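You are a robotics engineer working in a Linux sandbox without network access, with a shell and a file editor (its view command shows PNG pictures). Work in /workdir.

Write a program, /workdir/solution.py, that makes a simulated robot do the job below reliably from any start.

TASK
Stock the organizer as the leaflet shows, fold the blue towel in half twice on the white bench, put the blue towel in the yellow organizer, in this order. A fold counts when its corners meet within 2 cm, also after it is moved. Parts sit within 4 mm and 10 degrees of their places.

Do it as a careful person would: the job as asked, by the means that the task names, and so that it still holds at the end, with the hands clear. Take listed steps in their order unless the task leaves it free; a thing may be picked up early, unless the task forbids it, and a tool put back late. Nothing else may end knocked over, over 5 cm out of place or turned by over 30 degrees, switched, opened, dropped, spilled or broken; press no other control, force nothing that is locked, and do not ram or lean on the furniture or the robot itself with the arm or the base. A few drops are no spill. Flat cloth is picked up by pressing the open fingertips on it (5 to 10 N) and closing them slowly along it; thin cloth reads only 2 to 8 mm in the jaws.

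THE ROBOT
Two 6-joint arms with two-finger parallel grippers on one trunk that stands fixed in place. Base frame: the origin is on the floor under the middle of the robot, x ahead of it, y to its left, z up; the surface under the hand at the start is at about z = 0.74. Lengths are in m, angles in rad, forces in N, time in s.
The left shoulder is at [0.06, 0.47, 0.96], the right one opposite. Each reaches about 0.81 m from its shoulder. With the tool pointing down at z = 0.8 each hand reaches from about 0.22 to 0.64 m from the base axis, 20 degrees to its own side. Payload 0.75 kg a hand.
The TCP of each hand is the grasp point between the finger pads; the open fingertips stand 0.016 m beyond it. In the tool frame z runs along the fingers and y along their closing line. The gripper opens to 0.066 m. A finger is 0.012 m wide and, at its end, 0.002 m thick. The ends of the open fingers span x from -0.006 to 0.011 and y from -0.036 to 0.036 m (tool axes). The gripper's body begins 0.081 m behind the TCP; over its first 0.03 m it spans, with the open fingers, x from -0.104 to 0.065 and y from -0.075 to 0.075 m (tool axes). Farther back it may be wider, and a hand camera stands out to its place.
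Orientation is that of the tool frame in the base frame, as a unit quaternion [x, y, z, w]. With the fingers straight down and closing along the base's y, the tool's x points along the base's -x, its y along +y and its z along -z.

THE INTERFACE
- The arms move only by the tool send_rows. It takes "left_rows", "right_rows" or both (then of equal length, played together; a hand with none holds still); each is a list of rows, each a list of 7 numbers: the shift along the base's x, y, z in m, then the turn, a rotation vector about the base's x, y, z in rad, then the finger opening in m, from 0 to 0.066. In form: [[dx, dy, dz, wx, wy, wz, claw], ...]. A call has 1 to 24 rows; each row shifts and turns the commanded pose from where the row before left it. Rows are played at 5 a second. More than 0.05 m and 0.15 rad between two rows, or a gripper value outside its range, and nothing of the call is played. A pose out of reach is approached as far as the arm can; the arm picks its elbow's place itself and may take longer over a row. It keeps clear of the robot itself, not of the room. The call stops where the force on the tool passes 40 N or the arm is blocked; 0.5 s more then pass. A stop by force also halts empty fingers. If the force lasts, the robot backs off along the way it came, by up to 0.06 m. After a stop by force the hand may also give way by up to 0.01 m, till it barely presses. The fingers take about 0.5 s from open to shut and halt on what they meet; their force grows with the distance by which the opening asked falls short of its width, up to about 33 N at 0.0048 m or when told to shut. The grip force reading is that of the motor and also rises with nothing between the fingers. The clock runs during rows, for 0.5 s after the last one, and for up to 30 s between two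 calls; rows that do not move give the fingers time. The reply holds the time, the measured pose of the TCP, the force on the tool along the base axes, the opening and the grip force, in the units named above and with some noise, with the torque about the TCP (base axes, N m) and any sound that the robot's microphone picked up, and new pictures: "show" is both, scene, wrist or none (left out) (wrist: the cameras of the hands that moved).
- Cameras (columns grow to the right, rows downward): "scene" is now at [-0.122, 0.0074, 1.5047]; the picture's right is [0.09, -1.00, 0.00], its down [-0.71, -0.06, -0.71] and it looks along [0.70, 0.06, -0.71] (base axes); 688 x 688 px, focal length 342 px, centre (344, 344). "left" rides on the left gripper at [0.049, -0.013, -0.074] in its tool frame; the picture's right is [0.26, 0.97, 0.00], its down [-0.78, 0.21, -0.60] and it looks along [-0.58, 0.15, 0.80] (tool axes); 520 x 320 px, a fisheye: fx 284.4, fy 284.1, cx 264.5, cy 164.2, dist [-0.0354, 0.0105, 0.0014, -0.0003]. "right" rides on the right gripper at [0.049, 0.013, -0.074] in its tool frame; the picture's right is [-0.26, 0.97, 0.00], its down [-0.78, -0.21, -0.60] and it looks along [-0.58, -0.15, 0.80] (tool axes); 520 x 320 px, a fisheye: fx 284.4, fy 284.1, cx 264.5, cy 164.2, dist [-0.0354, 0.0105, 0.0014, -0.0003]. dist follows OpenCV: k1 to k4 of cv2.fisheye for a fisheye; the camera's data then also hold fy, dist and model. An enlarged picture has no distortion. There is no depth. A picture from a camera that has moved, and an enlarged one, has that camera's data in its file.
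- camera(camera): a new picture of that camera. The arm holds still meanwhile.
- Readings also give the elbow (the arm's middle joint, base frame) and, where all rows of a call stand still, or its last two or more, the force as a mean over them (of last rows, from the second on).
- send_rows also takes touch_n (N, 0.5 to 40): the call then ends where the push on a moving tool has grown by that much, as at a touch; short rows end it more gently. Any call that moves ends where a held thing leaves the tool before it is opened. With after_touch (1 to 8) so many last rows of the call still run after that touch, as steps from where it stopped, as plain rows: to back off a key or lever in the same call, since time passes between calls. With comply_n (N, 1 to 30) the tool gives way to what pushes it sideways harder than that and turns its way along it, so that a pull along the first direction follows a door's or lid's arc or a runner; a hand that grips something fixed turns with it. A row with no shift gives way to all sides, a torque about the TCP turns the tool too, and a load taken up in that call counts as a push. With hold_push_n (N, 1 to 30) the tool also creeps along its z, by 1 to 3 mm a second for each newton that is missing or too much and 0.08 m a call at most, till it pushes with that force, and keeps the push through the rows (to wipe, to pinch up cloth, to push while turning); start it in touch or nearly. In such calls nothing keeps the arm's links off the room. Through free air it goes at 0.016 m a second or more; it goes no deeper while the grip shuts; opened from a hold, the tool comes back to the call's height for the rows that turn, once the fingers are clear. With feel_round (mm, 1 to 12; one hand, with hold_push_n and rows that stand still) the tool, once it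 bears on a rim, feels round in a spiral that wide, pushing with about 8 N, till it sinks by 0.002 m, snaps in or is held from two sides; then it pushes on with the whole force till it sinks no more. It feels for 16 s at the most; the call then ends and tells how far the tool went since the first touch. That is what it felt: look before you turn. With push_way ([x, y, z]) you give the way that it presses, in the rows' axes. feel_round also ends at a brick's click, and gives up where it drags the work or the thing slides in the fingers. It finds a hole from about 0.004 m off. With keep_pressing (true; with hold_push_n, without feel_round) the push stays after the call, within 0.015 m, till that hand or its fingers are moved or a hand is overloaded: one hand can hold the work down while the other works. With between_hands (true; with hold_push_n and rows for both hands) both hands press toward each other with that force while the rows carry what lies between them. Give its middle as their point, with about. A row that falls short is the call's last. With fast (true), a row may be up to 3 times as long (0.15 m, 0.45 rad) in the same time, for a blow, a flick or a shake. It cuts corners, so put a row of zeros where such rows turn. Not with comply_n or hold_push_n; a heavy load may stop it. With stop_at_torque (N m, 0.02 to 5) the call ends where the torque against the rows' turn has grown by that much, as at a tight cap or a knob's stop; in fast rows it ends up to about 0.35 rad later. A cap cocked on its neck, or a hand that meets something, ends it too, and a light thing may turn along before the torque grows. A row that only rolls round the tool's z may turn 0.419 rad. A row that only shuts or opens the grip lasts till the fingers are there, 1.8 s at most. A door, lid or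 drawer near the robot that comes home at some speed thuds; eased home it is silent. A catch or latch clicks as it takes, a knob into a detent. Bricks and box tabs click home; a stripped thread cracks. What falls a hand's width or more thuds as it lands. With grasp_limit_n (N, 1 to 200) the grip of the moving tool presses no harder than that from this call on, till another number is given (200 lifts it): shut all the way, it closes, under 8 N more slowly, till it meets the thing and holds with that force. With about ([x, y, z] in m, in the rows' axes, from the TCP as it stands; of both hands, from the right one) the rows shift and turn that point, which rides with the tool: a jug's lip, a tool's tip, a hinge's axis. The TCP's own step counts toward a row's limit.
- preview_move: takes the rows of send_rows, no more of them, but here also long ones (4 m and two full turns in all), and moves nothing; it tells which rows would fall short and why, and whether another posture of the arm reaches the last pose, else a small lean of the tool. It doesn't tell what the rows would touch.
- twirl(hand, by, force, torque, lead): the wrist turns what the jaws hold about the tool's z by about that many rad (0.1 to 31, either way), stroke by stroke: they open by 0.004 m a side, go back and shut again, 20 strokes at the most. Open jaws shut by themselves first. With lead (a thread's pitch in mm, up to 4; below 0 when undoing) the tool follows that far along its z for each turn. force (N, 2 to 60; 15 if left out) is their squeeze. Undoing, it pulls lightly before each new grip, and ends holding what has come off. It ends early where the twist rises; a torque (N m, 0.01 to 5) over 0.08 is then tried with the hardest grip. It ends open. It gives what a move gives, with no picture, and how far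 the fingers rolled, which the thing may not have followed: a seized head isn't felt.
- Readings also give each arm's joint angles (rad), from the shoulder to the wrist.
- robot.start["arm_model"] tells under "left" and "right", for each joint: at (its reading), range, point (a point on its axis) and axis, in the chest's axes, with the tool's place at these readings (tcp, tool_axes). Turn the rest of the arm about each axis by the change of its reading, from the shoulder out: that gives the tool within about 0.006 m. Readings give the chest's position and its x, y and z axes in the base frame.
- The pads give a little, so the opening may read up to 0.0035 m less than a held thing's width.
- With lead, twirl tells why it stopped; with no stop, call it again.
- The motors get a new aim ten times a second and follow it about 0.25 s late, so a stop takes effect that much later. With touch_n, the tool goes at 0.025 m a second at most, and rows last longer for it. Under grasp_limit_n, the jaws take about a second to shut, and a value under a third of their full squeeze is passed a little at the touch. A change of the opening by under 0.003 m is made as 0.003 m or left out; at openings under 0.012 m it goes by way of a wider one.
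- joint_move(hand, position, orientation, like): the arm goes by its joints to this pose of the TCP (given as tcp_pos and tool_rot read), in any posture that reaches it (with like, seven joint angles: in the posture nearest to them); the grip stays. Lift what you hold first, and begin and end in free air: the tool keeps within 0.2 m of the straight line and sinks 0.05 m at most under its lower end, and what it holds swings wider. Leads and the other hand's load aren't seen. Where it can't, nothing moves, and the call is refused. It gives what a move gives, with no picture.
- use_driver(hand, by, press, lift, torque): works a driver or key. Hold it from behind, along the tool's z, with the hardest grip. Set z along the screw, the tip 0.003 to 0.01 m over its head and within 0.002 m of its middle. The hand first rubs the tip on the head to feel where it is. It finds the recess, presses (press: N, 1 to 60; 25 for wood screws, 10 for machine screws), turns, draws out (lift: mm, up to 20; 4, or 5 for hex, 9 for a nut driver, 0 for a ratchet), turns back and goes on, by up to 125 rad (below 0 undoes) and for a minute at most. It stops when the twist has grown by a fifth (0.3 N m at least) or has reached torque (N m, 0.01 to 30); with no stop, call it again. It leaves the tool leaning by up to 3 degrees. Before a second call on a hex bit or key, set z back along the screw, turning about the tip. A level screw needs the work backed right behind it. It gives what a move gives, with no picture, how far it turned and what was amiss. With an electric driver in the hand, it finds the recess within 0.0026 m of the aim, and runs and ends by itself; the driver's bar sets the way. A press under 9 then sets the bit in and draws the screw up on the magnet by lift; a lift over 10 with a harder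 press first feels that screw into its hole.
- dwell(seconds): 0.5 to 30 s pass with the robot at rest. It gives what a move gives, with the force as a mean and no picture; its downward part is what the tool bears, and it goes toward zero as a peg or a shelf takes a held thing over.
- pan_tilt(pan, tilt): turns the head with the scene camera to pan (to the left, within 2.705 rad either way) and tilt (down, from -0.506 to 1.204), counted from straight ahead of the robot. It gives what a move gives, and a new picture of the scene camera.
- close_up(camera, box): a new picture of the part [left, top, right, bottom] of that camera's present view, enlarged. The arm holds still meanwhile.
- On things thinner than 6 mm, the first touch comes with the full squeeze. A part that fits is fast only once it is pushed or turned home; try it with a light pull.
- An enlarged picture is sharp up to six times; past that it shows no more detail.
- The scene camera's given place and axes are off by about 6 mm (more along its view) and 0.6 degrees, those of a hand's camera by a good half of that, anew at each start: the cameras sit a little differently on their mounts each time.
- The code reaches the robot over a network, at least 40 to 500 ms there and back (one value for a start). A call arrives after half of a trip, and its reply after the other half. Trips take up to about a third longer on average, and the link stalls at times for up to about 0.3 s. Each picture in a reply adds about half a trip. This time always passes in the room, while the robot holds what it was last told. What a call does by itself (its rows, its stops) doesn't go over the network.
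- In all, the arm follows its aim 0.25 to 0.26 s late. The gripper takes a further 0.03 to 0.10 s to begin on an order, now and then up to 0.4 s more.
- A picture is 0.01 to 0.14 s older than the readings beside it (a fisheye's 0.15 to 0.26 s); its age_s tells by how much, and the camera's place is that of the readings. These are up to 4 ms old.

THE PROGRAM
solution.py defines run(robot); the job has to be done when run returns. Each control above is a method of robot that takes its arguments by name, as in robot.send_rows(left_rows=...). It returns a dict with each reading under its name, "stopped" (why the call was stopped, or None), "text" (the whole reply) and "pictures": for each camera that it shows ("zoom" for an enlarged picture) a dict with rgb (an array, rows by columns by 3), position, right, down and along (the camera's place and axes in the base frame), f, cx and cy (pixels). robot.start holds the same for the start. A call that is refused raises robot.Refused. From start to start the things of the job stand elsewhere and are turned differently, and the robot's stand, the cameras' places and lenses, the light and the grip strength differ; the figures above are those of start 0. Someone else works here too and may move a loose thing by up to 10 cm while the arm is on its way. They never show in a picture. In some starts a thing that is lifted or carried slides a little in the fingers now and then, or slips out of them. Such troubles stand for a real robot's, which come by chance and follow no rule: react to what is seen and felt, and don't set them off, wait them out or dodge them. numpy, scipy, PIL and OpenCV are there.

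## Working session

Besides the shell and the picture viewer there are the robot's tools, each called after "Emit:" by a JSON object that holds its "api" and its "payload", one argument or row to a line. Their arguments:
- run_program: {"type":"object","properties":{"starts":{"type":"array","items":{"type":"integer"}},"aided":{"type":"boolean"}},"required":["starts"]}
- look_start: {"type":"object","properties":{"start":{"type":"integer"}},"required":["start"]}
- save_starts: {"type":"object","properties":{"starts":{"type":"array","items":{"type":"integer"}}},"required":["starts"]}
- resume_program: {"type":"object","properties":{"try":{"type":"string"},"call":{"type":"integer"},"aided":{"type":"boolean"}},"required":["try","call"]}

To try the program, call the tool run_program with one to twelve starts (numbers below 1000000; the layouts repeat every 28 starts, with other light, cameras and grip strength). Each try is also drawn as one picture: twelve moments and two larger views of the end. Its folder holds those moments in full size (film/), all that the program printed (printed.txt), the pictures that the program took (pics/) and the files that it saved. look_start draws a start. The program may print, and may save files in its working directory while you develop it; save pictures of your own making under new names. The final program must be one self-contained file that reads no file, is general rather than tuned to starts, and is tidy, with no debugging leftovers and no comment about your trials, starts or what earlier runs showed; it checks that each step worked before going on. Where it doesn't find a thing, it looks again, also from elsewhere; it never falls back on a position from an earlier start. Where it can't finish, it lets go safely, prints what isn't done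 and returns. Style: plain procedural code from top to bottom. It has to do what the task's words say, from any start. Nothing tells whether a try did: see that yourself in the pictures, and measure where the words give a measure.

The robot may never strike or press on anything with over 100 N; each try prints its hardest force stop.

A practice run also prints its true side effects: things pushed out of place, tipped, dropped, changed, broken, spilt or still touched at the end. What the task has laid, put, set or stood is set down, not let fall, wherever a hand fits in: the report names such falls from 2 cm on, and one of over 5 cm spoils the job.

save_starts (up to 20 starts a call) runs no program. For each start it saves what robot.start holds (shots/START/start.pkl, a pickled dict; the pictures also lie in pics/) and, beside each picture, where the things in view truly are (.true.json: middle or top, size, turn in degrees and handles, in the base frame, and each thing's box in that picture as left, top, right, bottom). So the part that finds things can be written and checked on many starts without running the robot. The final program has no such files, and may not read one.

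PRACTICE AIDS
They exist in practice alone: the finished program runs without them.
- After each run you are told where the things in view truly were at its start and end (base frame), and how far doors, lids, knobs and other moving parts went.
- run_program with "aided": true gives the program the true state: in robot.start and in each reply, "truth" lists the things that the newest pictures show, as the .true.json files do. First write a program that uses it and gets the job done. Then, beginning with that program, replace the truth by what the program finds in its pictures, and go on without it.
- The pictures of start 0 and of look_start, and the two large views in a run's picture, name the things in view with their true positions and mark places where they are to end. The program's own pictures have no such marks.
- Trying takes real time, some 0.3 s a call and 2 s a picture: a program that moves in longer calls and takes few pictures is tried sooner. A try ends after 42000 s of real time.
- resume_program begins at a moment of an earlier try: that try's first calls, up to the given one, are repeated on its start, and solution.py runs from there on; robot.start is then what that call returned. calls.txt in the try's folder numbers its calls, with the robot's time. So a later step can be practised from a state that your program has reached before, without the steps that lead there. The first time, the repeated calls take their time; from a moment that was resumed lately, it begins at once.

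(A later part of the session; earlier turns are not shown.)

View /workdir/view/a.png

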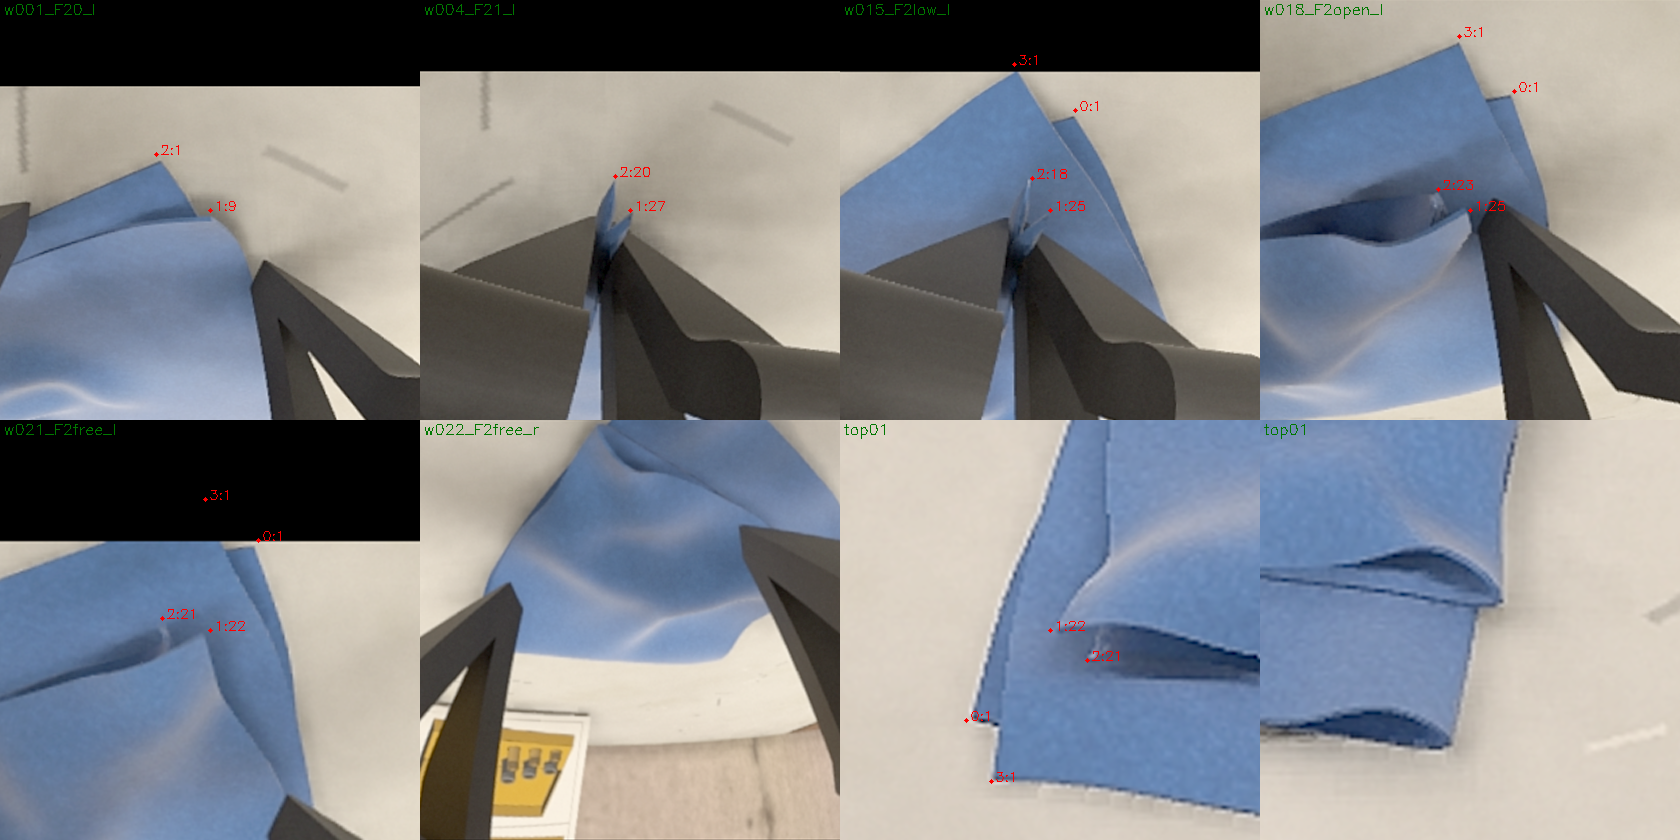

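```bash
cd /workdir; cat dev/p1_core.py
```

```text
import cv2
import numpy as np
from scipy.optimize import least_squares
from scipy.spatial import cKDTree
from scipy.spatial.transform import Rotation

# ---------------------------------------------------------------- the robot and the bench

BENCH = 0.74
SHOULDER = {'left': np.array([0.06, 0.47, 0.96]), 'right': np.array([0.06, -0.47, 0.96])}
SIDE = {'left': 1, 'right': -1}
UPPER_ARM, BEND, FOREARM, HAND = np.hypot(0.0595, 0.3), np.arctan2(0.0595, 0.3), 0.3, 0.1998
REACH = 0.59                 # the farthest that the wrist is sent from the shoulder
TIP = 0.016                  # the fingertips beyond the TCP
OPEN = 0.066
DOWN = np.diag([-1.0, 1.0, -1.0])
UP = np.array([0.0, 0.0, 1.0])

# What is known of each arm (readings, friction state, calibration) and of the scene camera.
ARM = {hand: {'slack': np.zeros(6), 'grip': OPEN, 'error': np.zeros(14)} for hand in SHOULDER}
SCENE = {'error': np.zeros(6)}


class GiveUp(Exception):
    """A step can't be finished."""


# ---------------------------------------------------------------- geometry

def rot(vector):
    return Rotation.from_rotvec(vector).as_matrix()


def rot_y(angle):
    return rot(np.multiply.outer(angle, [0, 1, 0]).reshape(-1, 3)).reshape(np.shape(angle) + (3, 3))


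def rot_z(angle):
    return rot(np.multiply.outer(angle, [0, 0, 1]).reshape(-1, 3)).reshape(np.shape(angle) + (3, 3))


def norm(vectors):
    return np.linalg.norm(vectors, axis=-1)


def unit(vectors):
    return vectors / np.maximum(norm(vectors), 1e-12)[..., None]


def wrap(angle):
    return (angle + np.pi) % (2 * np.pi) - np.pi


def bearing(vector):
    return np.arctan2(vector[1], vector[0])


def heading(angle):
    return np.array([np.cos(angle), np.sin(angle)])


def at(point, z):
    return np.array([point[0], point[1], z])


def tool(yaw, tilt=0.0):
    """Fingers down, closing across the heading yaw, their tips tilted toward that heading."""
    return rot_z(yaw) @ rot_y(-tilt) @ DOWN


def turn_between(a, b):
    return Rotation.from_matrix(b @ a.T).as_rotvec()


def yaw_of(hand, pose):
    """The hand's yaw, counted so that it lies within the wrist's range round the arm's own bearing."""
    outward = bearing(pose[0] - HAND * pose[1][:, 2] - SHOULDER[hand])
    return outward + wrap(bearing(pose[1][:, 1]) - np.pi / 2 - outward)


def line(hand, start, end, step=0.035, turn=0.13):
    """Poses between two poses, without the first, with the wrist going straight."""
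    wrist, swing = start[0] - HAND * start[1][:, 2], yaw_of(hand, end) - yaw_of(hand, start)
    shift, lean = end[0] - HAND * end[1][:, 2] - wrist, turn_between(start[1], rot_z(-swing) @ end[1])
    count = max(1, int(np.ceil(max(norm(end[0] - start[0]) / step, np.hypot(swing, norm(lean)) / turn))))
    shares = np.arange(1, count + 1) / count
    turned = rot_z(swing * shares) @ rot(np.outer(shares, lean)) @ start[1]
    return list(zip(wrist + np.outer(shares, shift) + HAND * turned[..., 2], turned))


# ---------------------------------------------------------------- the arm's model

def forward(hand, q):
    upper = rot_z(q[0]) @ rot_y(q[1])
    fore = upper @ rot_y(q[2])
    axes = fore @ rot_z(q[3]) @ rot_y(q[4]) @ rot_z(q[5])
    return SHOULDER[hand] + upper @ [0.0595, 0, 0.3] + FOREARM * fore[:, 2] + HAND * axes[:, 2], axes


def inverse(hand, position, axes):
    """The joint angles for a pose, or for many."""
    wrist = position - HAND * axes[..., 2] - SHOULDER[hand]
    fold = np.arccos(np.clip((norm(wrist) ** 2 - UPPER_ARM ** 2 - FOREARM ** 2) / (2 * UPPER_ARM * FOREARM), -1, 1))
    waist = np.arctan2(wrist[..., 1], wrist[..., 0])
    pitch = (np.arctan2(norm(wrist[..., :2]), wrist[..., 2]) + fold
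             - np.arctan2(FOREARM * np.sin(fold), UPPER_ARM + FOREARM * np.cos(fold)))
    rest = np.swapaxes(rot_z(waist) @ rot_y(pitch), -1, -2) @ axes
    return np.stack([waist, pitch - fold - BEND, fold + BEND, np.arctan2(rest[..., 1, 2], rest[..., 0, 2]),
                     np.arccos(np.clip(rest[..., 2, 2], -1, 1)), np.arctan2(rest[..., 2, 1], -rest[..., 2, 0])], -1)


def reaches(hand, position, axes, reach=REACH):
    span = norm(position - HAND * axes[..., 2] - SHOULDER[hand])
    q = np.abs(inverse(hand, position, axes))
    return (0.16 < span) & (span < reach) & (q[..., 3] < 1.6) & (0.25 < q[..., 4]) & (q[..., 4] < 2.08) & (q[..., 5] < 2.9)


def joint_error(q, error):
    """How far the joints truly are from their readings: an offset each, and a sag under the arm's weight."""
    upper, fore, hand = np.sin([q[1] + BEND, q[1] + q[2], q[1] + q[2] + q[4]])
    sag = error[12:14] * [(upper + 0.7 * fore + 0.15 * hand) / 1.5 - 0.8, fore + 0.2 * hand - 1]
    return error[:6] + [0, sag[0], sag[1], 0, 0, 0]


def true_pose(hand, read, error):
    q = inverse(hand, *read)
    return forward(hand, q + joint_error(q, error))


def read_joints(hand, pose):
    """The joint readings at which the tool truly has this pose."""
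    q, error = inverse(hand, *pose), ARM[hand]['error']
    return q - joint_error(q - joint_error(q, error), error)


def lead(q, slack):
    """How far the command has to run ahead of the joints, slack being the way (-1 to 1) they last went."""
    out = UPPER_ARM * np.sin(q[1] + BEND) + FOREARM * np.sin(q[1] + q[2]) + HAND * np.sin(q[1] + q[2] + q[4])
    band = np.array([0.002, np.interp(out, [0.3, 0.4, 0.55], [0.013, 0.016, 0.02]), 0.007, 0.002, 0.002, 0.001])
    return slack * band + [0, np.interp(out, [0.35, 0.55], [0, -0.016]), 0, 0, 0, 0]


def tcp(hand):
    return true_pose(hand, ARM[hand]['read'], ARM[hand]['error'])


# ---------------------------------------------------------------- cameras

def given_camera(picture):
    camera = dict(picture, pos=np.array(picture['position']))
    camera['axes'] = np.column_stack([picture['right'], picture['down'], picture['along']])
    return camera


def scene_camera(picture, error):
    camera = given_camera(picture)
    camera.update(pos=camera['pos'] + error[:3], axes=rot(error[3:]) @ camera['axes'])
    return camera


def hand_camera(picture, hand, read, error):
    camera = given_camera(picture)
    position, axes = true_pose(hand, read, error)
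    camera.update(pos=position + axes @ ((camera['pos'] - read[0]) @ read[1] + error[6:9]),
                  axes=axes @ rot(error[9:12]) @ read[1].T @ camera['axes'])
    return camera


def lens(camera, angle):
    return 1 + sum(k * angle ** (2 * i + 2) for i, k in enumerate(camera['dist']))


def project(camera, points):
    local = (points - camera['pos']) @ camera['axes']
    if 'dist' in camera:
        radius = np.maximum(norm(local[..., :2]), 1e-9)
        angle = np.arctan2(radius, local[..., 2])
        scale = angle * lens(camera, angle) / radius
    else:
        scale = 1 / np.maximum(local[..., 2], 1e-6)
    return local[..., :2] * scale[..., None] * [camera['f'], camera.get('fy', camera['f'])] + [camera['cx'], camera['cy']]


def rays(camera, pixels):
    flat = (np.asarray(pixels) - [camera['cx'], camera['cy']]) / [camera['f'], camera.get('fy', camera['f'])]
    depth = np.ones(flat.shape[:-1])
    if 'dist' in camera:
        angle = bent = np.maximum(norm(flat), 1e-9)
        for _ in range(6):
            angle = bent / lens(camera, angle)
        depth = bent / np.tan(angle)
    return unit(np.concatenate([flat, depth[..., None]], -1)) @ camera['axes'].T


def on_level(origin, directions, z=BENCH):
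    return origin + directions * ((z - origin[2]) / np.minimum(directions[..., 2], -0.05))[..., None]


def sample(camera, points, image=None, outside=0):
    """The picture's values where these points (a grid) appear in it."""
    pixels = project(camera, points).astype(np.float32)
    return cv2.remap(camera['rgb'] if image is None else image, pixels[..., 0], pixels[..., 1], cv2.INTER_LINEAR,
                     borderValue=outside)


def level_grid(middle, half, pitch, z=BENCH):
    steps = np.arange(-half, half, pitch)
    return np.stack(np.broadcast_arrays(middle[0] + steps[:, None], middle[1] + steps[None], z), -1)


def box_around(camera, points):
    pixels = project(camera, np.asarray(points))
    size = camera['rgb'].shape[1::-1]
    low, high = np.clip(pixels.min(0), 0, np.subtract(size, 12)), np.clip(pixels.max(0), 12, size)
    return [int(low[0]), int(low[1]), int(max(high[0], low[0] + 12)), int(max(high[1], low[1] + 12))]


def scene_zoom(robot, middle, half):
    """An enlarged picture of the scene camera round a point."""
    camera = scene_camera(SCENE['picture'], SCENE['error'])
    corners = [middle + half * (a * camera['axes'][:, 0] + b * camera['axes'][:, 1]) for a in (-1, 1) for b in (-1, 1)]
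    picture = note(robot.close_up(camera='scene', box=box_around(camera, corners)))['pictures']['zoom']
    return scene_camera(picture, SCENE['error'])


def hand_view(robot, hand):
    picture = note(robot.camera(camera=hand))['pictures'][hand]
    return hand_camera(picture, hand, ARM[hand]['read'], ARM[hand]['error'])


def mounted(camera, pose):
    """A hand's camera in the tool's axes."""
    return dict(camera, pos=(camera['pos'] - pose[0]) @ pose[1], axes=pose[1].T @ camera['axes'])


def covered(camera, clouds, margin=0):
    """The pixels that the hulls of these clouds of points cover."""
    mask = np.zeros(camera['rgb'].shape[:2], np.uint8)
    for cloud in clouds:
        cv2.fillConvexPoly(mask, cv2.convexHull(np.clip(project(camera, cloud), -2000, 3000).round().astype(np.int32)), 1)
    return cv2.dilate(mask, np.ones((2 * margin + 1,) * 2))


# ---------------------------------------------------------------- moving

def note(reply):
    for hand, arm in ARM.items():
        if hand + '_tcp_pos' in reply:
            arm['read'] = np.array(reply[hand + '_tcp_pos']), Rotation.from_quat(reply[hand + '_tool_rot']).as_matrix()
            arm['width'] = reply[hand + '_grip_width']
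            arm['force'] = np.array(reply[hand + '_wrist_force'])
    return reply


def send(robot, commands, grips, **options):
    """Plays each hand's list of command poses, the first of which is where its command stands."""
    rows = {hand: [] for hand in commands}
    for k in range(1, len(next(iter(commands.values())))):
        steps = {hand: np.r_[poses[k][0] - poses[k - 1][0], turn_between(poses[k - 1][1], poses[k][1])]
                 for hand, poses in commands.items()}
        parts = int(max(max(norm(s[:3]) / 0.049, norm(s[3:]) / 0.147) for s in steps.values())) + 1
        for hand, step in steps.items():
            rows[hand] += [[*map(float, step / parts), float(grips[hand][k - 1])]] * parts
    count = len(next(iter(rows.values())))
    for first in range(0, count, 24):
        asked = {hand + '_rows': rows[hand][first:first + 24] for hand in rows}
        asked.update({name: value for name, value in options.items() if name != 'show' or first + 24 >= count})
        reply = note(robot.send_rows(**asked))
        for hand in rows:
            ARM[hand]['grip'] = asked[hand + '_rows'][-1][6]
        if reply['stopped']:
            break
    return reply


def follow(robot, paths, grip=None, **options):
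    """Moves each hand through its true poses, with the command leading the joints by their friction."""
    count = max(map(len, paths.values()))
    commands, grips = {}, {}
    for hand, path in paths.items():
        arm = ARM[hand]
        q = inverse(hand, *arm['read'])
        commands[hand] = [forward(hand, q + lead(q, arm['slack']))]
        for pose in path + path[-1:] * (count - len(path)):
            before, q = q, read_joints(hand, pose)
            arm['slack'] = np.clip(arm['slack'] + (q - before) / 0.0015, -1, 1)
            commands[hand].append(forward(hand, q + lead(q, arm['slack'])))
        grips[hand] = np.broadcast_to(arm['grip'] if grip is None else grip, count)
    return send(robot, commands, grips, **options)


def move(robot, hand, position, axes, step=0.035, **options):
    return follow(robot, {hand: line(hand, tcp(hand), (np.array(position, float), axes), step)}, **options)


def move_through(robot, hand, poses, step=0.035, **options):
    path = [tcp(hand)]
    for pose in poses:
        path += line(hand, path[-1], pose, step)
    return follow(robot, {hand: path[1:]}, **options)


def settle(robot, hand, position, axes, within=0.0015, tries=3):
    """Corrects what is left of a move."""
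    for _ in range(tries):
        if norm(tcp(hand)[0] - position) < within:
            break
        move(robot, hand, position, axes)


def hold_still(robot, hand, grips, **options):
    """Rows that move only the fingers."""
    still = [ARM[hand]['read']] * (len(grips) + 1)
    return send(robot, {hand: still}, {hand: grips}, **options)


def parked(hand):
    """A pose in which the arm hides nothing of the bench from the scene camera."""
    return np.array([0.22, 0.72 * SIDE[hand], 1.02]), tool(0.7 * SIDE[hand])


# ---------------------------------------------------------------- calibration on the bench's scratches

def scratches(camera, middle, half):
    """The scratches near a point: for each its ray in the camera's axes, then numbers for its shade and direction."""
    grid = level_grid(middle, half, 0.001)
    colour = cv2.GaussianBlur(sample(camera, grid).astype(np.float32), (0, 0), 0.8) + 1
    grey = colour.mean(2)
    bare = (np.ptp(colour, axis=2) < 0.33 * colour.max(2)) & (colour[..., 2] < 1.12 * colour[..., 0]) & (grey > 20)
    if bare.sum() < 1000:
        return np.zeros((0, 6))
    bare &= grey > 0.42 * np.percentile(grey[bare], 85)
    bare &= camera['pos'][2] - BENCH > 0.5 * norm(grid - camera['pos'])
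    bare = cv2.erode(bare.astype(np.uint8), np.ones((7, 7)))
    contrast = np.log((grey + 0.5) / (cv2.medianBlur(np.clip(grey, 0, 255).astype(np.uint8), 17) + 1.0))
    found = []
    for shade, least in ((-1, 0.055), (1, 0.045)):
        count, labels, stats, _ = cv2.connectedComponentsWithStats((shade * contrast > least).astype(np.uint8))
        for label in np.flatnonzero((stats[:, 4] >= 10) & (stats[:, 4] < 250)):
            left, top, width, height = stats[label, :4]
            cells = tuple(np.add(np.nonzero(labels[top:top + height, left:left + width] == label), [[top], [left]]))
            weights = shade * contrast[cells]
            if not bare[cells].all() or weights.max() < 1.5 * least:
                continue
            spread, ways = np.linalg.eigh(np.cov(grid[cells][:, :2].T, aweights=weights))
            if spread[0] < 0.0016 ** 2:
                ray = unit((weights @ grid[cells] / weights.sum() - camera['pos']) @ camera['axes'])
                length = min(np.sqrt(12 * spread[1]), 0.015)
                found.append([*ray, 0.05 * shade, *(0.8 * length * heading(2 * bearing(ways[:, 1])))])
    return np.array(found).reshape(-1, 6)


def laid_out(camera, marks):
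    """The scratches' places on the bench, followed by their shades and directions."""
    return np.column_stack([on_level(camera['pos'], marks[:, :3] @ camera['axes'].T)[:, :2], marks[:, 3:]])


def finger_mask(pictures):
    """What stays dark in all of a hand's pictures."""
    grey = np.percentile([picture['rgb'].max(2) for picture in pictures], 70, axis=0).astype(np.float32)
    dark, light = np.percentile(grey, [12, 70])
    return cv2.GaussianBlur(grey, (0, 0), 0.6) < (dark + light) / 2


FINGER_CORNERS = np.array([[0.0072, -0.0334, TIP], [0.0072, 0.0334, TIP]])


def fingertip_pixels(camera, read, mask):
    """Where the outermost corners of the open fingers are in a hand's picture."""
    pixels, tips = np.column_stack([columns, rows]), []
    for corner in FINGER_CORNERS:
        tip, back = project(camera, read[0] + np.array([corner, corner - [0.003, 0, 0.02]]) @ read[1].T)
        near = pixels[norm(pixels - tip) < 28]
        if len(near) < 20:
            return None
        height = near @ unit(tip - back)
        tips.append(near[height > height.max() - 0.7].mean(0))
    return np.array(tips)


def rough_error(hand, views, tree):
    """The joint offsets for the turn of the hand that lays most of its scratches on the scene camera's."""
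    steps = np.radians(np.arange(-7.5, 7.6, 1.5))
    turns = Rotation.from_rotvec(np.stack(np.meshgrid(steps, steps, steps), -1).reshape(-1, 3)).as_matrix()
    score = np.zeros(len(turns))
    for picture, read, marks in views:
        camera, waist = given_camera(picture), rot_z(inverse(hand, *read)[0])
        turned = waist @ turns @ waist.T
        origins = (read[0] + turned @ (camera['pos'] - read[0]))[:, None]
        ways = np.einsum('tij,nj->tni', turned @ camera['axes'], marks[:, :3])
        places = (origins + ways * (BENCH - origins[..., 2:]) / ways[..., 2:])[..., :2]
        looks = np.broadcast_to(marks[:, 3:], (len(turns), len(marks), 3))
        score += np.exp(-0.5 * (tree.query(np.concatenate([places, looks], -1))[0] / 0.008) ** 2).sum(1)
    read = views[0][1]
    waist = rot_z(inverse(hand, *read)[0])
    best = waist @ turns[np.argmax(score)] @ waist.T
    return np.r_[inverse(hand, read[0], best @ read[1]) - inverse(hand, *read), np.zeros(8)]


def fit_errors(scene_marks, views, tips):
    """Fits the errors of the scene camera and of both arms. Returns them, and each hand's count of matches."""
    def errors(x):
        return {'scene': x[:6], 'left': x[6:20], 'right': x[20:]}

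    def mapped(x):
        return laid_out(scene_camera(SCENE['picture'], x[:6]), scene_marks)

    def seen(x):
        return np.vstack([laid_out(hand_camera(picture, hand, read, errors(x)[hand]), marks)
                          for hand in ARM for picture, read, marks in views[hand]])

    def misfit(x):
        parts = [((seen(x) - mapped(x)[nearest])[matched, :2] / 0.0012).ravel(), x / usual]
        for hand in ARM:
            if tips[hand] is not None:
                picture, read, _ = views[hand][0]
                position, axes = true_pose(hand, read, errors(x)[hand])
                corners = project(hand_camera(picture, hand, read, errors(x)[hand]), position + FINGER_CORNERS @ axes.T)
                parts.append((corners - tips[hand]).ravel() / 0.8)
        return np.concatenate(parts)

    usual = np.r_[[0.006] * 3, [0.008] * 3, np.tile([0.05] * 6 + [0.003] * 3 + [0.005] * 3 + [0.01] * 2, 2)]
    tree = cKDTree(mapped(np.zeros(6)))
    x = np.concatenate([np.zeros(6)] + [rough_error(hand, views[hand], tree) for hand in ARM])
    for gate in (0.02, 0.014, 0.01, 0.007, 0.006, 0.005):
        gaps, nearest = cKDTree(mapped(x)).query(seen(x))
        matched = gaps < gate
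        x = least_squares(misfit, x, loss='soft_l1', x_scale=usual, max_nfev=6).x
    close = norm((seen(x) - mapped(x)[nearest])[:, :2]) < 0.0015
    split = sum(len(marks) for _, _, marks in views['left'])
    return errors(x), {'left': close[:split].sum(), 'right': close[split:].sum()}


# Poses (x, y, z, yaw, tilt) from which the left and the right hand look at the bench.
SURVEY = [((0.36, 0.47, 0.93, 0.0, 0.0), (0.36, -0.36, 0.95, 0.0, 0.0)),
          ((0.52, 0.55, 0.92, 0.2, 0.0), (0.44, -0.16, 0.95, 0.8, 0.0)),
          ((0.66, 0.60, 0.92, 0.3, 0.5), (0.42, 0.03, 0.94, 0.9, 0.4)),
          ((0.76, 0.52, 0.90, 0.0, 0.7), (0.38, 0.12, 0.92, 1.5, 0.55)),
          ((0.58, 0.58, 0.93, 1.0, 0.0), (0.36, -0.02, 0.96, -0.4, 0.0)),
          ((0.41, 0.60, 0.92, 1.2, 0.0), (0.32, -0.18, 0.94, 2.2, 0.0)),
          ((0.52, 0.38, 0.96, -0.2, -0.35), (0.50, -0.22, 0.95, 1.6, 0.0)),
          ((0.59, 0.42, 0.92, -0.8, 0.0), (0.62, -0.26, 0.95, 0.4, 0.35)),
          ((0.67, 0.36, 0.94, -0.15, 0.45), (0.66, -0.42, 0.95, 0.0, 0.5)),
          ((0.52, 0.25, 0.93, 0.8, 0.0), (0.57, -0.38, 0.95, -0.8, 0.0)),
          ((0.42, 0.12, 0.94, -0.8, 0.0), (0.50, -0.38, 0.97, 0.2, -0.35)),
          ((0.42, -0.03, 0.94, -0.9, 0.4), (0.45, -0.45, 0.95, -1.4, 0.0)),
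          ((0.36, 0.30, 0.93, -1.6, 0.0), (0.38, -0.30, 0.95, 1.2, 0.0))]


def calibrate(robot):
    """Finds how far the arms and the cameras are from where they are read."""
    follow(robot, {hand: line(hand, tcp(hand), parked(hand), 0.045) for hand in ARM})
    SCENE['picture'] = note(robot.pan_tilt(pan=0.08, tilt=0.85))['pictures']['scene']
    SCENE['bench'] = [scene_zoom(robot, np.array([0.55, y, BENCH]), 0.31) for y in (0.5, 0.05, -0.38)]
    scene_marks = np.vstack([scratches(camera, (0.58, y), 0.38) for camera, y in zip(SCENE['bench'], (0.5, 0.05, -0.38))])
    views = {hand: [] for hand in ARM}
    for shift in ([0, 0, 0], [-0.03, 0.04, 0.02], [-0.05, 0, 0]):
        for poses in SURVEY:
            goals = {hand: (np.add(pose[:3], shift), tool(*pose[3:])) for hand, pose in zip(ARM, poses)}
            follow(robot, {hand: line(hand, tcp(hand), goals[hand], 0.045) for hand in ARM})
            pictures = send(robot, {hand: [ARM[hand]['read']] * 2 for hand in ARM}, {hand: [OPEN] for hand in ARM},
                            show='wrist')['pictures']
            for hand in ARM:
                camera = given_camera(pictures[hand])
                marks = scratches(camera, camera['pos'] + 0.15 * camera['axes'][:, 2], 0.36)
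                views[hand].append((pictures[hand], ARM[hand]['read'], marks))
        tips = {}
        for hand in ARM:
            ARM[hand]['fingers'] = finger_mask([view[0] for view in views[hand]])
            tips[hand] = fingertip_pixels(given_camera(views[hand][0][0]), views[hand][0][1], ARM[hand]['fingers'])
        errors, matches = fit_errors(scene_marks, views, tips)
        if min(matches.values()) >= 30:
            break
    else:
        raise GiveUp('the hands could not be located over the bench')
    SCENE['error'] = errors['scene']
    SCENE['bench'] = [scene_camera(camera, SCENE['error']) for camera in SCENE['bench']]
    for hand in ARM:
        ARM[hand]['error'] = errors[hand]
        ARM[hand]['camera'] = mounted(hand_view(robot, hand), tcp(hand))
    return {hand: [hand_camera(picture, hand, read, errors[hand]) for picture, read, _ in views[hand]] for hand in ARM}
```

```bash
cd /workdir; sed -n 1,300p dev/p5_towel.py
```

```text
# ---------------------------------------------------------------- seeing the towel

CLOTH = BENCH + 0.002
SIDES = np.array([0.297, 0.333])
TOWEL = {'middle': np.array([0.5, 0.3])}


def is_blue(rgb):
    colour = cv2.GaussianBlur(rgb.astype(np.float32), (0, 0), 0.7)
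    return (colour[..., 2] > 1.25 * colour[..., 0] + 4) & (colour[..., 2] > 1.05 * colour[..., 1])


def area_of(outline):
    return cross(outline, np.roll(outline, -1, 0)).sum() / 2


def centre_of(outline):
    ahead = np.roll(outline, -1, 0)
    return cross(outline, ahead) @ (outline + ahead) / (6 * area_of(outline))


def towel_outline(camera):
    """The outline of the towel on the bench, counterclockwise in steps of 2 mm."""
    grid = level_grid((0.55, 0.2), 0.68, 0.001, CLOTH)[260:-300]
    blue = is_blue(sample(camera, grid)) & (grid[..., :2] @ TOP['inward'][1] > TOP['edges'][1])
    blue = cv2.morphologyEx(blue.astype(np.uint8), cv2.MORPH_CLOSE, np.ones((3, 3)))
    contours = cv2.findContours(blue, cv2.RETR_EXTERNAL, cv2.CHAIN_APPROX_NONE)[0]
    contour = max(contours, key=cv2.contourArea, default=None)
    if contour is None or cv2.contourArea(contour) < 4000:
        return None
    points = grid[contour[:, 0, 1], contour[:, 0, 0], :2]
    points = (np.roll(points, 1, 0) + points + np.roll(points, -1, 0)) / 3
    if area_of(points) < 0:
        points = points[::-1]
    along = np.r_[0, np.cumsum(norm(np.diff(points, axis=0)))]
    return np.column_stack([np.interp(np.arange(0, along[-1], 0.002), along, points[:, k]) for k in (0, 1)])


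def outline_corners(outline):
    """The points of the outline that can be taken between the fingers, with how much each is like a true corner."""
    ahead, behind = np.roll(outline, -14, 0) - outline, np.roll(outline, 14, 0) - outline
    angles = np.arctan2(cross(ahead, behind), (ahead * behind).sum(1)) % (2 * np.pi)
    found = []
    for index in np.argsort(angles):
        if angles[index] > 2.45:
            break
        if any(norm(outline[index] - other['point']) < 0.04 for other in found):
            continue
        straight = []
        for way in (1, -1):
            side = outline[(index + way * np.arange(2, 160)) % len(outline)]
            lengths = [n for n in range(8, 158, 6) if np.abs(cross(side[:n] - side[0], unit(side[n] - side[0]))).max() < 0.004]
            straight.append(0.002 * max(lengths, default=4))
        square = np.exp(-((angles[index] - np.pi / 2) / 0.6) ** 2)
        found.append({'point': outline[index], 'inward': unit(unit(ahead[index]) + unit(behind[index])),
                      'angle': angles[index], 'straight': straight,
                      'quality': square * (0.4 + 0.3 * sum(min(length / 0.15, 1) for length in straight))})
    return found


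def near_corners(outline):
    """The right and the left corner on the side of the robot, with their middle lines squared to the edge between them."""
    corners = outline_corners(outline)
    pair = {hand: dict(min(corners, key=lambda corner: corner['point'] @ [1, -SIDE[hand]])) for hand in ARM}
    edge = bearing(pair['left']['point'] - pair['right']['point'])
    for hand, corner in pair.items():
        corner['inward'] = heading(edge - np.pi / 2 - SIDE[hand] * np.pi / 4)
    return pair


def edge_length(pair):
    return norm(pair['left']['point'] - pair['right']['point'])


def look_at_towel(robot):
    """The towel's outline in the scene camera's view."""
    stand_aside(robot)
    middle = at(TOWEL['middle'], CLOTH)
    for half in (0.25, 0.36, 0.6, 0.3):
        camera = scene_zoom(robot, middle, half)
        outline = towel_outline(camera)
        if outline is not None:
            middle = at(centre_of(outline), CLOTH)
            pixels = project(camera, np.column_stack([outline, np.full(len(outline), CLOTH)]))
            if pixels.min() > 4 and (pixels.max(0) < np.subtract(camera['rgb'].shape[1::-1], 5)).all():
                TOWEL['middle'] = middle[:2]
                TOWEL['camera'] = camera  #dev
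                learn_offset(outline)  #dev
                return outline
    raise GiveUp('the towel is not to be seen')


def corner_in(camera, corner):
    """Where a camera shows this corner, or None."""
    grid = level_grid(corner['point'], 0.032, 0.0005, CLOTH)
    blue = cv2.morphologyEx(is_blue(sample(camera, grid)).astype(np.uint8), cv2.MORPH_OPEN, np.ones((3, 3)))
    shifts = grid[blue > 0, :2] - corner['point']
    if len(shifts) < 200:
        return None
    depth = shifts @ corner['inward'] + 0.3 * np.abs(cross(shifts, corner['inward']))
    shift = shifts[depth < depth.min() + 0.001].mean(0)
    return corner['point'] + shift if norm(shift) < 0.025 else None


def edge_points(camera, middle):
    """The points near a place where the towel borders on the bare bench."""
    grid = level_grid(middle, 0.13, 0.001, CLOTH)
    rgb = sample(camera, grid)
    blue = is_blue(rgb)
    bare = ~blue & (rgb[..., 0] > 0.75 * np.median(np.r_[rgb[blue, 2], 100]))
    return grid[blue & (cv2.dilate(bare.astype(np.uint8), np.ones((3, 3))) > 0), :2]


def edge_distances(points, tip, inward):
    """How far a point lies inside the two straight edges of a corner, the clockwise one first."""
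    slopes, distances = np.meshgrid(np.arange(-0.3, 0.31, 0.015), np.arange(-0.003, 0.03, 0.001))
    found = []
    for side in (-1, 1):
        way = heading(bearing(inward) + side * np.pi / 4)
        along, outside = (points - tip) @ way, side * cross(way, points - tip)
        near = (0.025 < along) & (along < 0.12) & (np.abs(outside) < 0.06)
        misses = outside[near] - distances[..., None] - slopes[..., None] * along[near]
        support = np.exp(-(misses / 0.0015) ** 2).sum(-1) * (1 - 2 * slopes ** 2)
        log('      edge', side, mm(distances.flat[support.argmax()]), '%.2f %.0f' % (slopes.flat[support.argmax()], support.max()))
        found += [distances.flat[support.argmax()]] * bool(support.max() > 22)
    return np.resize(found or [0.01], 2)


# ---------------------------------------------------------------- handling cloth

def reaching(hand, point, yaw, toward=None, most=1.2, tip=None, ease=0):
    """The pose with the fingertips at a point that leans toward a heading as little as the reach asks for, or None."""
    toward = bearing(point - SHOULDER[hand]) if toward is None else toward
    leans = np.arange(0, most, 0.02)
    axes = rot_z(toward) @ rot_y(-leans) @ rot_z(yaw - toward) @ DOWN
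    positions = point - np.einsum('nij,nj->ni', axes, low_tip(axes) if tip is None else tip + 0 * axes[:, 0])
    fine = reaches(hand, positions, axes) & reaches(hand, positions - 0.008 * UP, axes)
    best = np.argmin(leans + ease * strain(hand, positions, axes) + 10 * ~fine)
    return (positions[best], axes[best]) if fine.any() else None


def level_tips(hand, point, yaw):
    """As reaching, with both fingertips at the same height."""
    outward = heading(yaw) @ (point - SHOULDER[hand])[:2] > 0
    return reaching(hand, point, yaw, yaw if outward else yaw + np.pi, most=0.8 if outward else 0.5)


def tips(hand):
    return point_of(hand, ARM[hand]['tip'])


def holds_cloth(hand):
    return ARM[hand]['width'] > 0.0008


def grip_yaw(hand, corner, turn, across=False):
    """The yaw for taking a corner that is then turned by so much, closing along its middle line or across it. Or None."""
    point, options = at(corner['point'] + (0.024 if across else 0.008) * corner['inward'], CLOTH), []
    outward = bearing(point - SHOULDER[hand])
    for skew in (0, 0.25, -0.25) + (0.5, -0.5) * across:
        for half in (0, np.pi):
            yaw = outward + wrap(bearing(corner['inward']) + np.pi / 2 * (not across) + skew + half - outward)
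            pose, twist = level_tips(hand, point, yaw), max(abs(yaw - outward), abs(yaw + turn - outward))
            if pose is not None and twist < 2.6 and (across or pose[1][2, 2] < -0.88):
                options.append((np.arccos(min(-pose[1][2, 2], 1)) + abs(skew) + 0.1 * twist, yaw))
    return min(options, default=(0, None))[1]


def can_take(hand, corner, turn):
    return (room_at(corner['point']) > 0.01 and organizer_gap(corner['point']) > 0.035
            and any(grip_yaw(hand, corner, turn, across) is not None for across in (False, True)))


def hover(robot, hand, position, axes, opening):
    """Brings the open fingertips over a place. Returns the hand's camera."""
    for _ in range(2):
        over = [(at(position, 0.89) - 0.03 * axes[:, 2] * [1, 1, 0], axes)] * bool(norm((tcp(hand)[0] - position)[:2]) > 0.05)
        reply = move_through(robot, hand, over + [(position + 0.04 * UP, axes)], 0.048, grip=opening, show='wrist')
        if not reply['stopped']:
            break
    return hand_camera(reply['pictures'][hand], hand, ARM[hand]['read'], ARM[hand]['error'])


def close_on_cloth(robot, hand, position, axes, opening, drift=(0, 0)):
    """Presses the open fingertips down and closes them slowly. Tells whether they hold cloth."""
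    ARM[hand]['tip'] = low_tip(axes)
    move(robot, hand, position + 0.01 * UP, axes, 0.02, grip=opening)
    move(robot, hand, position - at(0.5 * (tcp(hand)[0] - position), 0.004), axes, 0.007)
    log('    down', mm(tcp(hand)[0] - position))
    shares = np.r_[0, 0, np.linspace(0, 1, int(opening / 0.013) + 2)]
    send(robot, {hand: [(share * at(drift, 0), DOWN) for share in shares]}, {hand: opening * (1 - shares[1:])}, hold_push_n=7)
    ARM[hand]['slack'][1] = 1
    move(robot, hand, at(tcp(hand)[0], position[2] + 0.01), axes, 0.008, grip=0)
    log('    closed', hand, ARM[hand]['width'], nearest_true(tips(hand)), 'moved', mm(tcp(hand)[0] - position))
    if not holds_cloth(hand):
        let_go(robot, [hand])
    return 'tip' in ARM[hand]


def nip(robot, hand, corner, turn, layers=1, drift=(0, 0)):
    """Takes a corner by its tip, with one finger on the cloth and the other pressed on the bench just outside it."""
    corner, yaw = dict(corner), grip_yaw(hand, corner, turn)
    if yaw is None:
        return False
    side = np.sign(heading(yaw + np.pi / 2) @ corner['inward'])
    for attempt in range(3):
        bite = 0.023 + 0.002 * (layers + attempt)
        opening = bite + 0.01
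        middle = bite * corner['inward'] - opening / 2 * side * heading(yaw + np.pi / 2)
        pose = level_tips(hand, at(corner['point'] + middle, CLOTH), yaw)
        seen = None if pose is None else corner_in(hover(robot, hand, *pose, opening), corner)
        if seen is None:
            log('   nip: not seen', hand, pose is None)
            break
        log('   nip', hand, layers, 'seen', mm(seen - corner['point']), 'lean %.2f' % np.arccos(min(-pose[1][2, 2], 1)), nearest_true(at(seen, CLOTH)))
        axes = rot(side * (0.02 + 0.03 * layers) * at(heading(yaw), 0)) @ pose[1]
        position = pose[0] + at(seen - corner['point'], 0) + (pose[1] - axes) @ low_tip(axes)
        ARM[hand].update(yaw=yaw, inner=side)
        if close_on_cloth(robot, hand, position, axes, opening, drift):
            return True
        corner['point'] = seen
    return False


def pinch(robot, hand, corner, turn):
    """Takes a corner with a finger on either side of it."""
    yaw = grip_yaw(hand, corner, turn, across=True)
    if yaw is None:
        return False
    pose = level_tips(hand, at(corner['point'] + 0.024 * corner['inward'], CLOTH), yaw)
    log('   pinch', hand, 'lean %.2f' % np.arccos(min(-pose[1][2, 2], 1)), nearest_true(at(corner['point'], CLOTH)))
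    ARM[hand].update(yaw=yaw, inner=0)
    return corner_in(hover(robot, hand, *pose, OPEN), corner) is not None and close_on_cloth(robot, hand, *pose, OPEN)


def take_corner(robot, hand, corner, turn):
    return nip(robot, hand, corner, turn) or pinch(robot, hand, corner, turn)


def held_inside(robot, hand, corner):
    """How far inside its two edges a corner is held that has just been taken."""
    cameras = hand_view(robot, hand), scene_zoom(robot, tips(hand) + at(0.04 * corner['inward'], 0), 0.12)
    dump(cameras[0], 'heldw', hand=hand, corner=corner); dump(cameras[1], 'helds', hand=hand, corner=corner)
    return edge_distances(np.vstack([edge_points(camera, tips(hand)) for camera in cameras]), tips(hand)[:2], corner['inward'])


def held_place(corner, inside):
    """Where the fingertips are when the corner that they hold so far inside its edges lies on this one."""
    return corner['point'] + inside @ heading(bearing(corner['inward']) + np.array([1, -1]) * np.pi / 4).T


def let_go(robot, hands, opening=0.022):
    send(robot, {hand: [ARM[hand]['read']] * 2 for hand in hands}, {hand: [opening] for hand in hands})
    follow(robot, {hand: line(hand, tcp(hand), (tcp(hand)[0] + 0.04 * UP, tcp(hand)[1]), 0.02) for hand in hands})
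    for hand in hands:
        ARM[hand].pop('tip', None)


def lead_cloth(robot, ways, step=0.03):
    """Leads the held cloth through each hand's points (x, y, z, yaw). Tells whether all of them still hold it."""
    ways = {hand: np.vstack([np.r_[tips(hand), ARM[hand]['yaw']], way]) for hand, way in ways.items()}
    lengths = np.max([norm(np.diff(way, axis=0) * [1, 1, 1, 0.2]) for way in ways.values()], axis=0)
    along = np.r_[0, np.cumsum(lengths + 1e-6)]
    shares, paths = np.linspace(0, along[-1], int(along[-1] / step) + 2)[1:], {}
    for hand, way in ways.items():
        paths[hand] = [tcp(hand)]
        for point in np.column_stack([np.interp(shares, along, column) for column in way.T]):
            pose = reaching(hand, point[:3], point[3], tip=ARM[hand]['tip'], ease=25)
            if pose is None: log('    OUT OF REACH', hand, point)  #dev
            paths[hand].append(pose or paths[hand][-1])
        ARM[hand]['yaw'] = way[-1, 3]
    done = 0
    for _ in range(3):
        if not follow(robot, {hand: path[done + 1:] for hand, path in paths.items()})['stopped']:
            break
        done = min(np.argmin(sum(norm([pose[0] for pose in path] - tcp(hand)[0]) for hand, path in paths.items())), len(shares) - 1)
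    return all(holds_cloth(hand) for hand in ways)


def lay_corners(robot, places, level):
    """Sets the held corners down and smooths them outward. Each place is (where the fingertips go, where the corner is to lie)."""
    for _ in range(2):
        if max(norm(tips(hand) - at(place, level)) for hand, (place, _) in places.items()) > 0.003:
            lead_cloth(robot, {hand: [[*place, level, ARM[hand]['yaw']]] for hand, (place, _) in places.items()}, 0.012)
    log('   placed', *[mm(tips(hand) - at(places[hand][0], level)) for hand in places], [ARM[hand]['width'] for hand in places], true_gaps())
    send(robot, {hand: [ARM[hand]['read']] * 2 for hand in places}, {hand: [0.009] for hand in places})
    ends = {hand: place + 0.7 * (corner - place) + 0.006 * unit(corner - place) for hand, (place, corner) in places.items()}
    lead_cloth(robot, {hand: [[*end, height, ARM[hand]['yaw']] for height in (level, level - 0.008)] for hand, end in ends.items()}, 0.007)
    log('   pressed', *[mm(tips(hand) - at(ends[hand], level)) for hand in places], true_gaps())
    let_go(robot, list(places), 0.009)


# ---------------------------------------------------------------- pulling the towel open

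def room_at(points):
    """How far points are inside the free part of the bench."""
    return np.min([bench_margin(points), organizer_gap(points), leaflet_gap(points)], axis=0)
```

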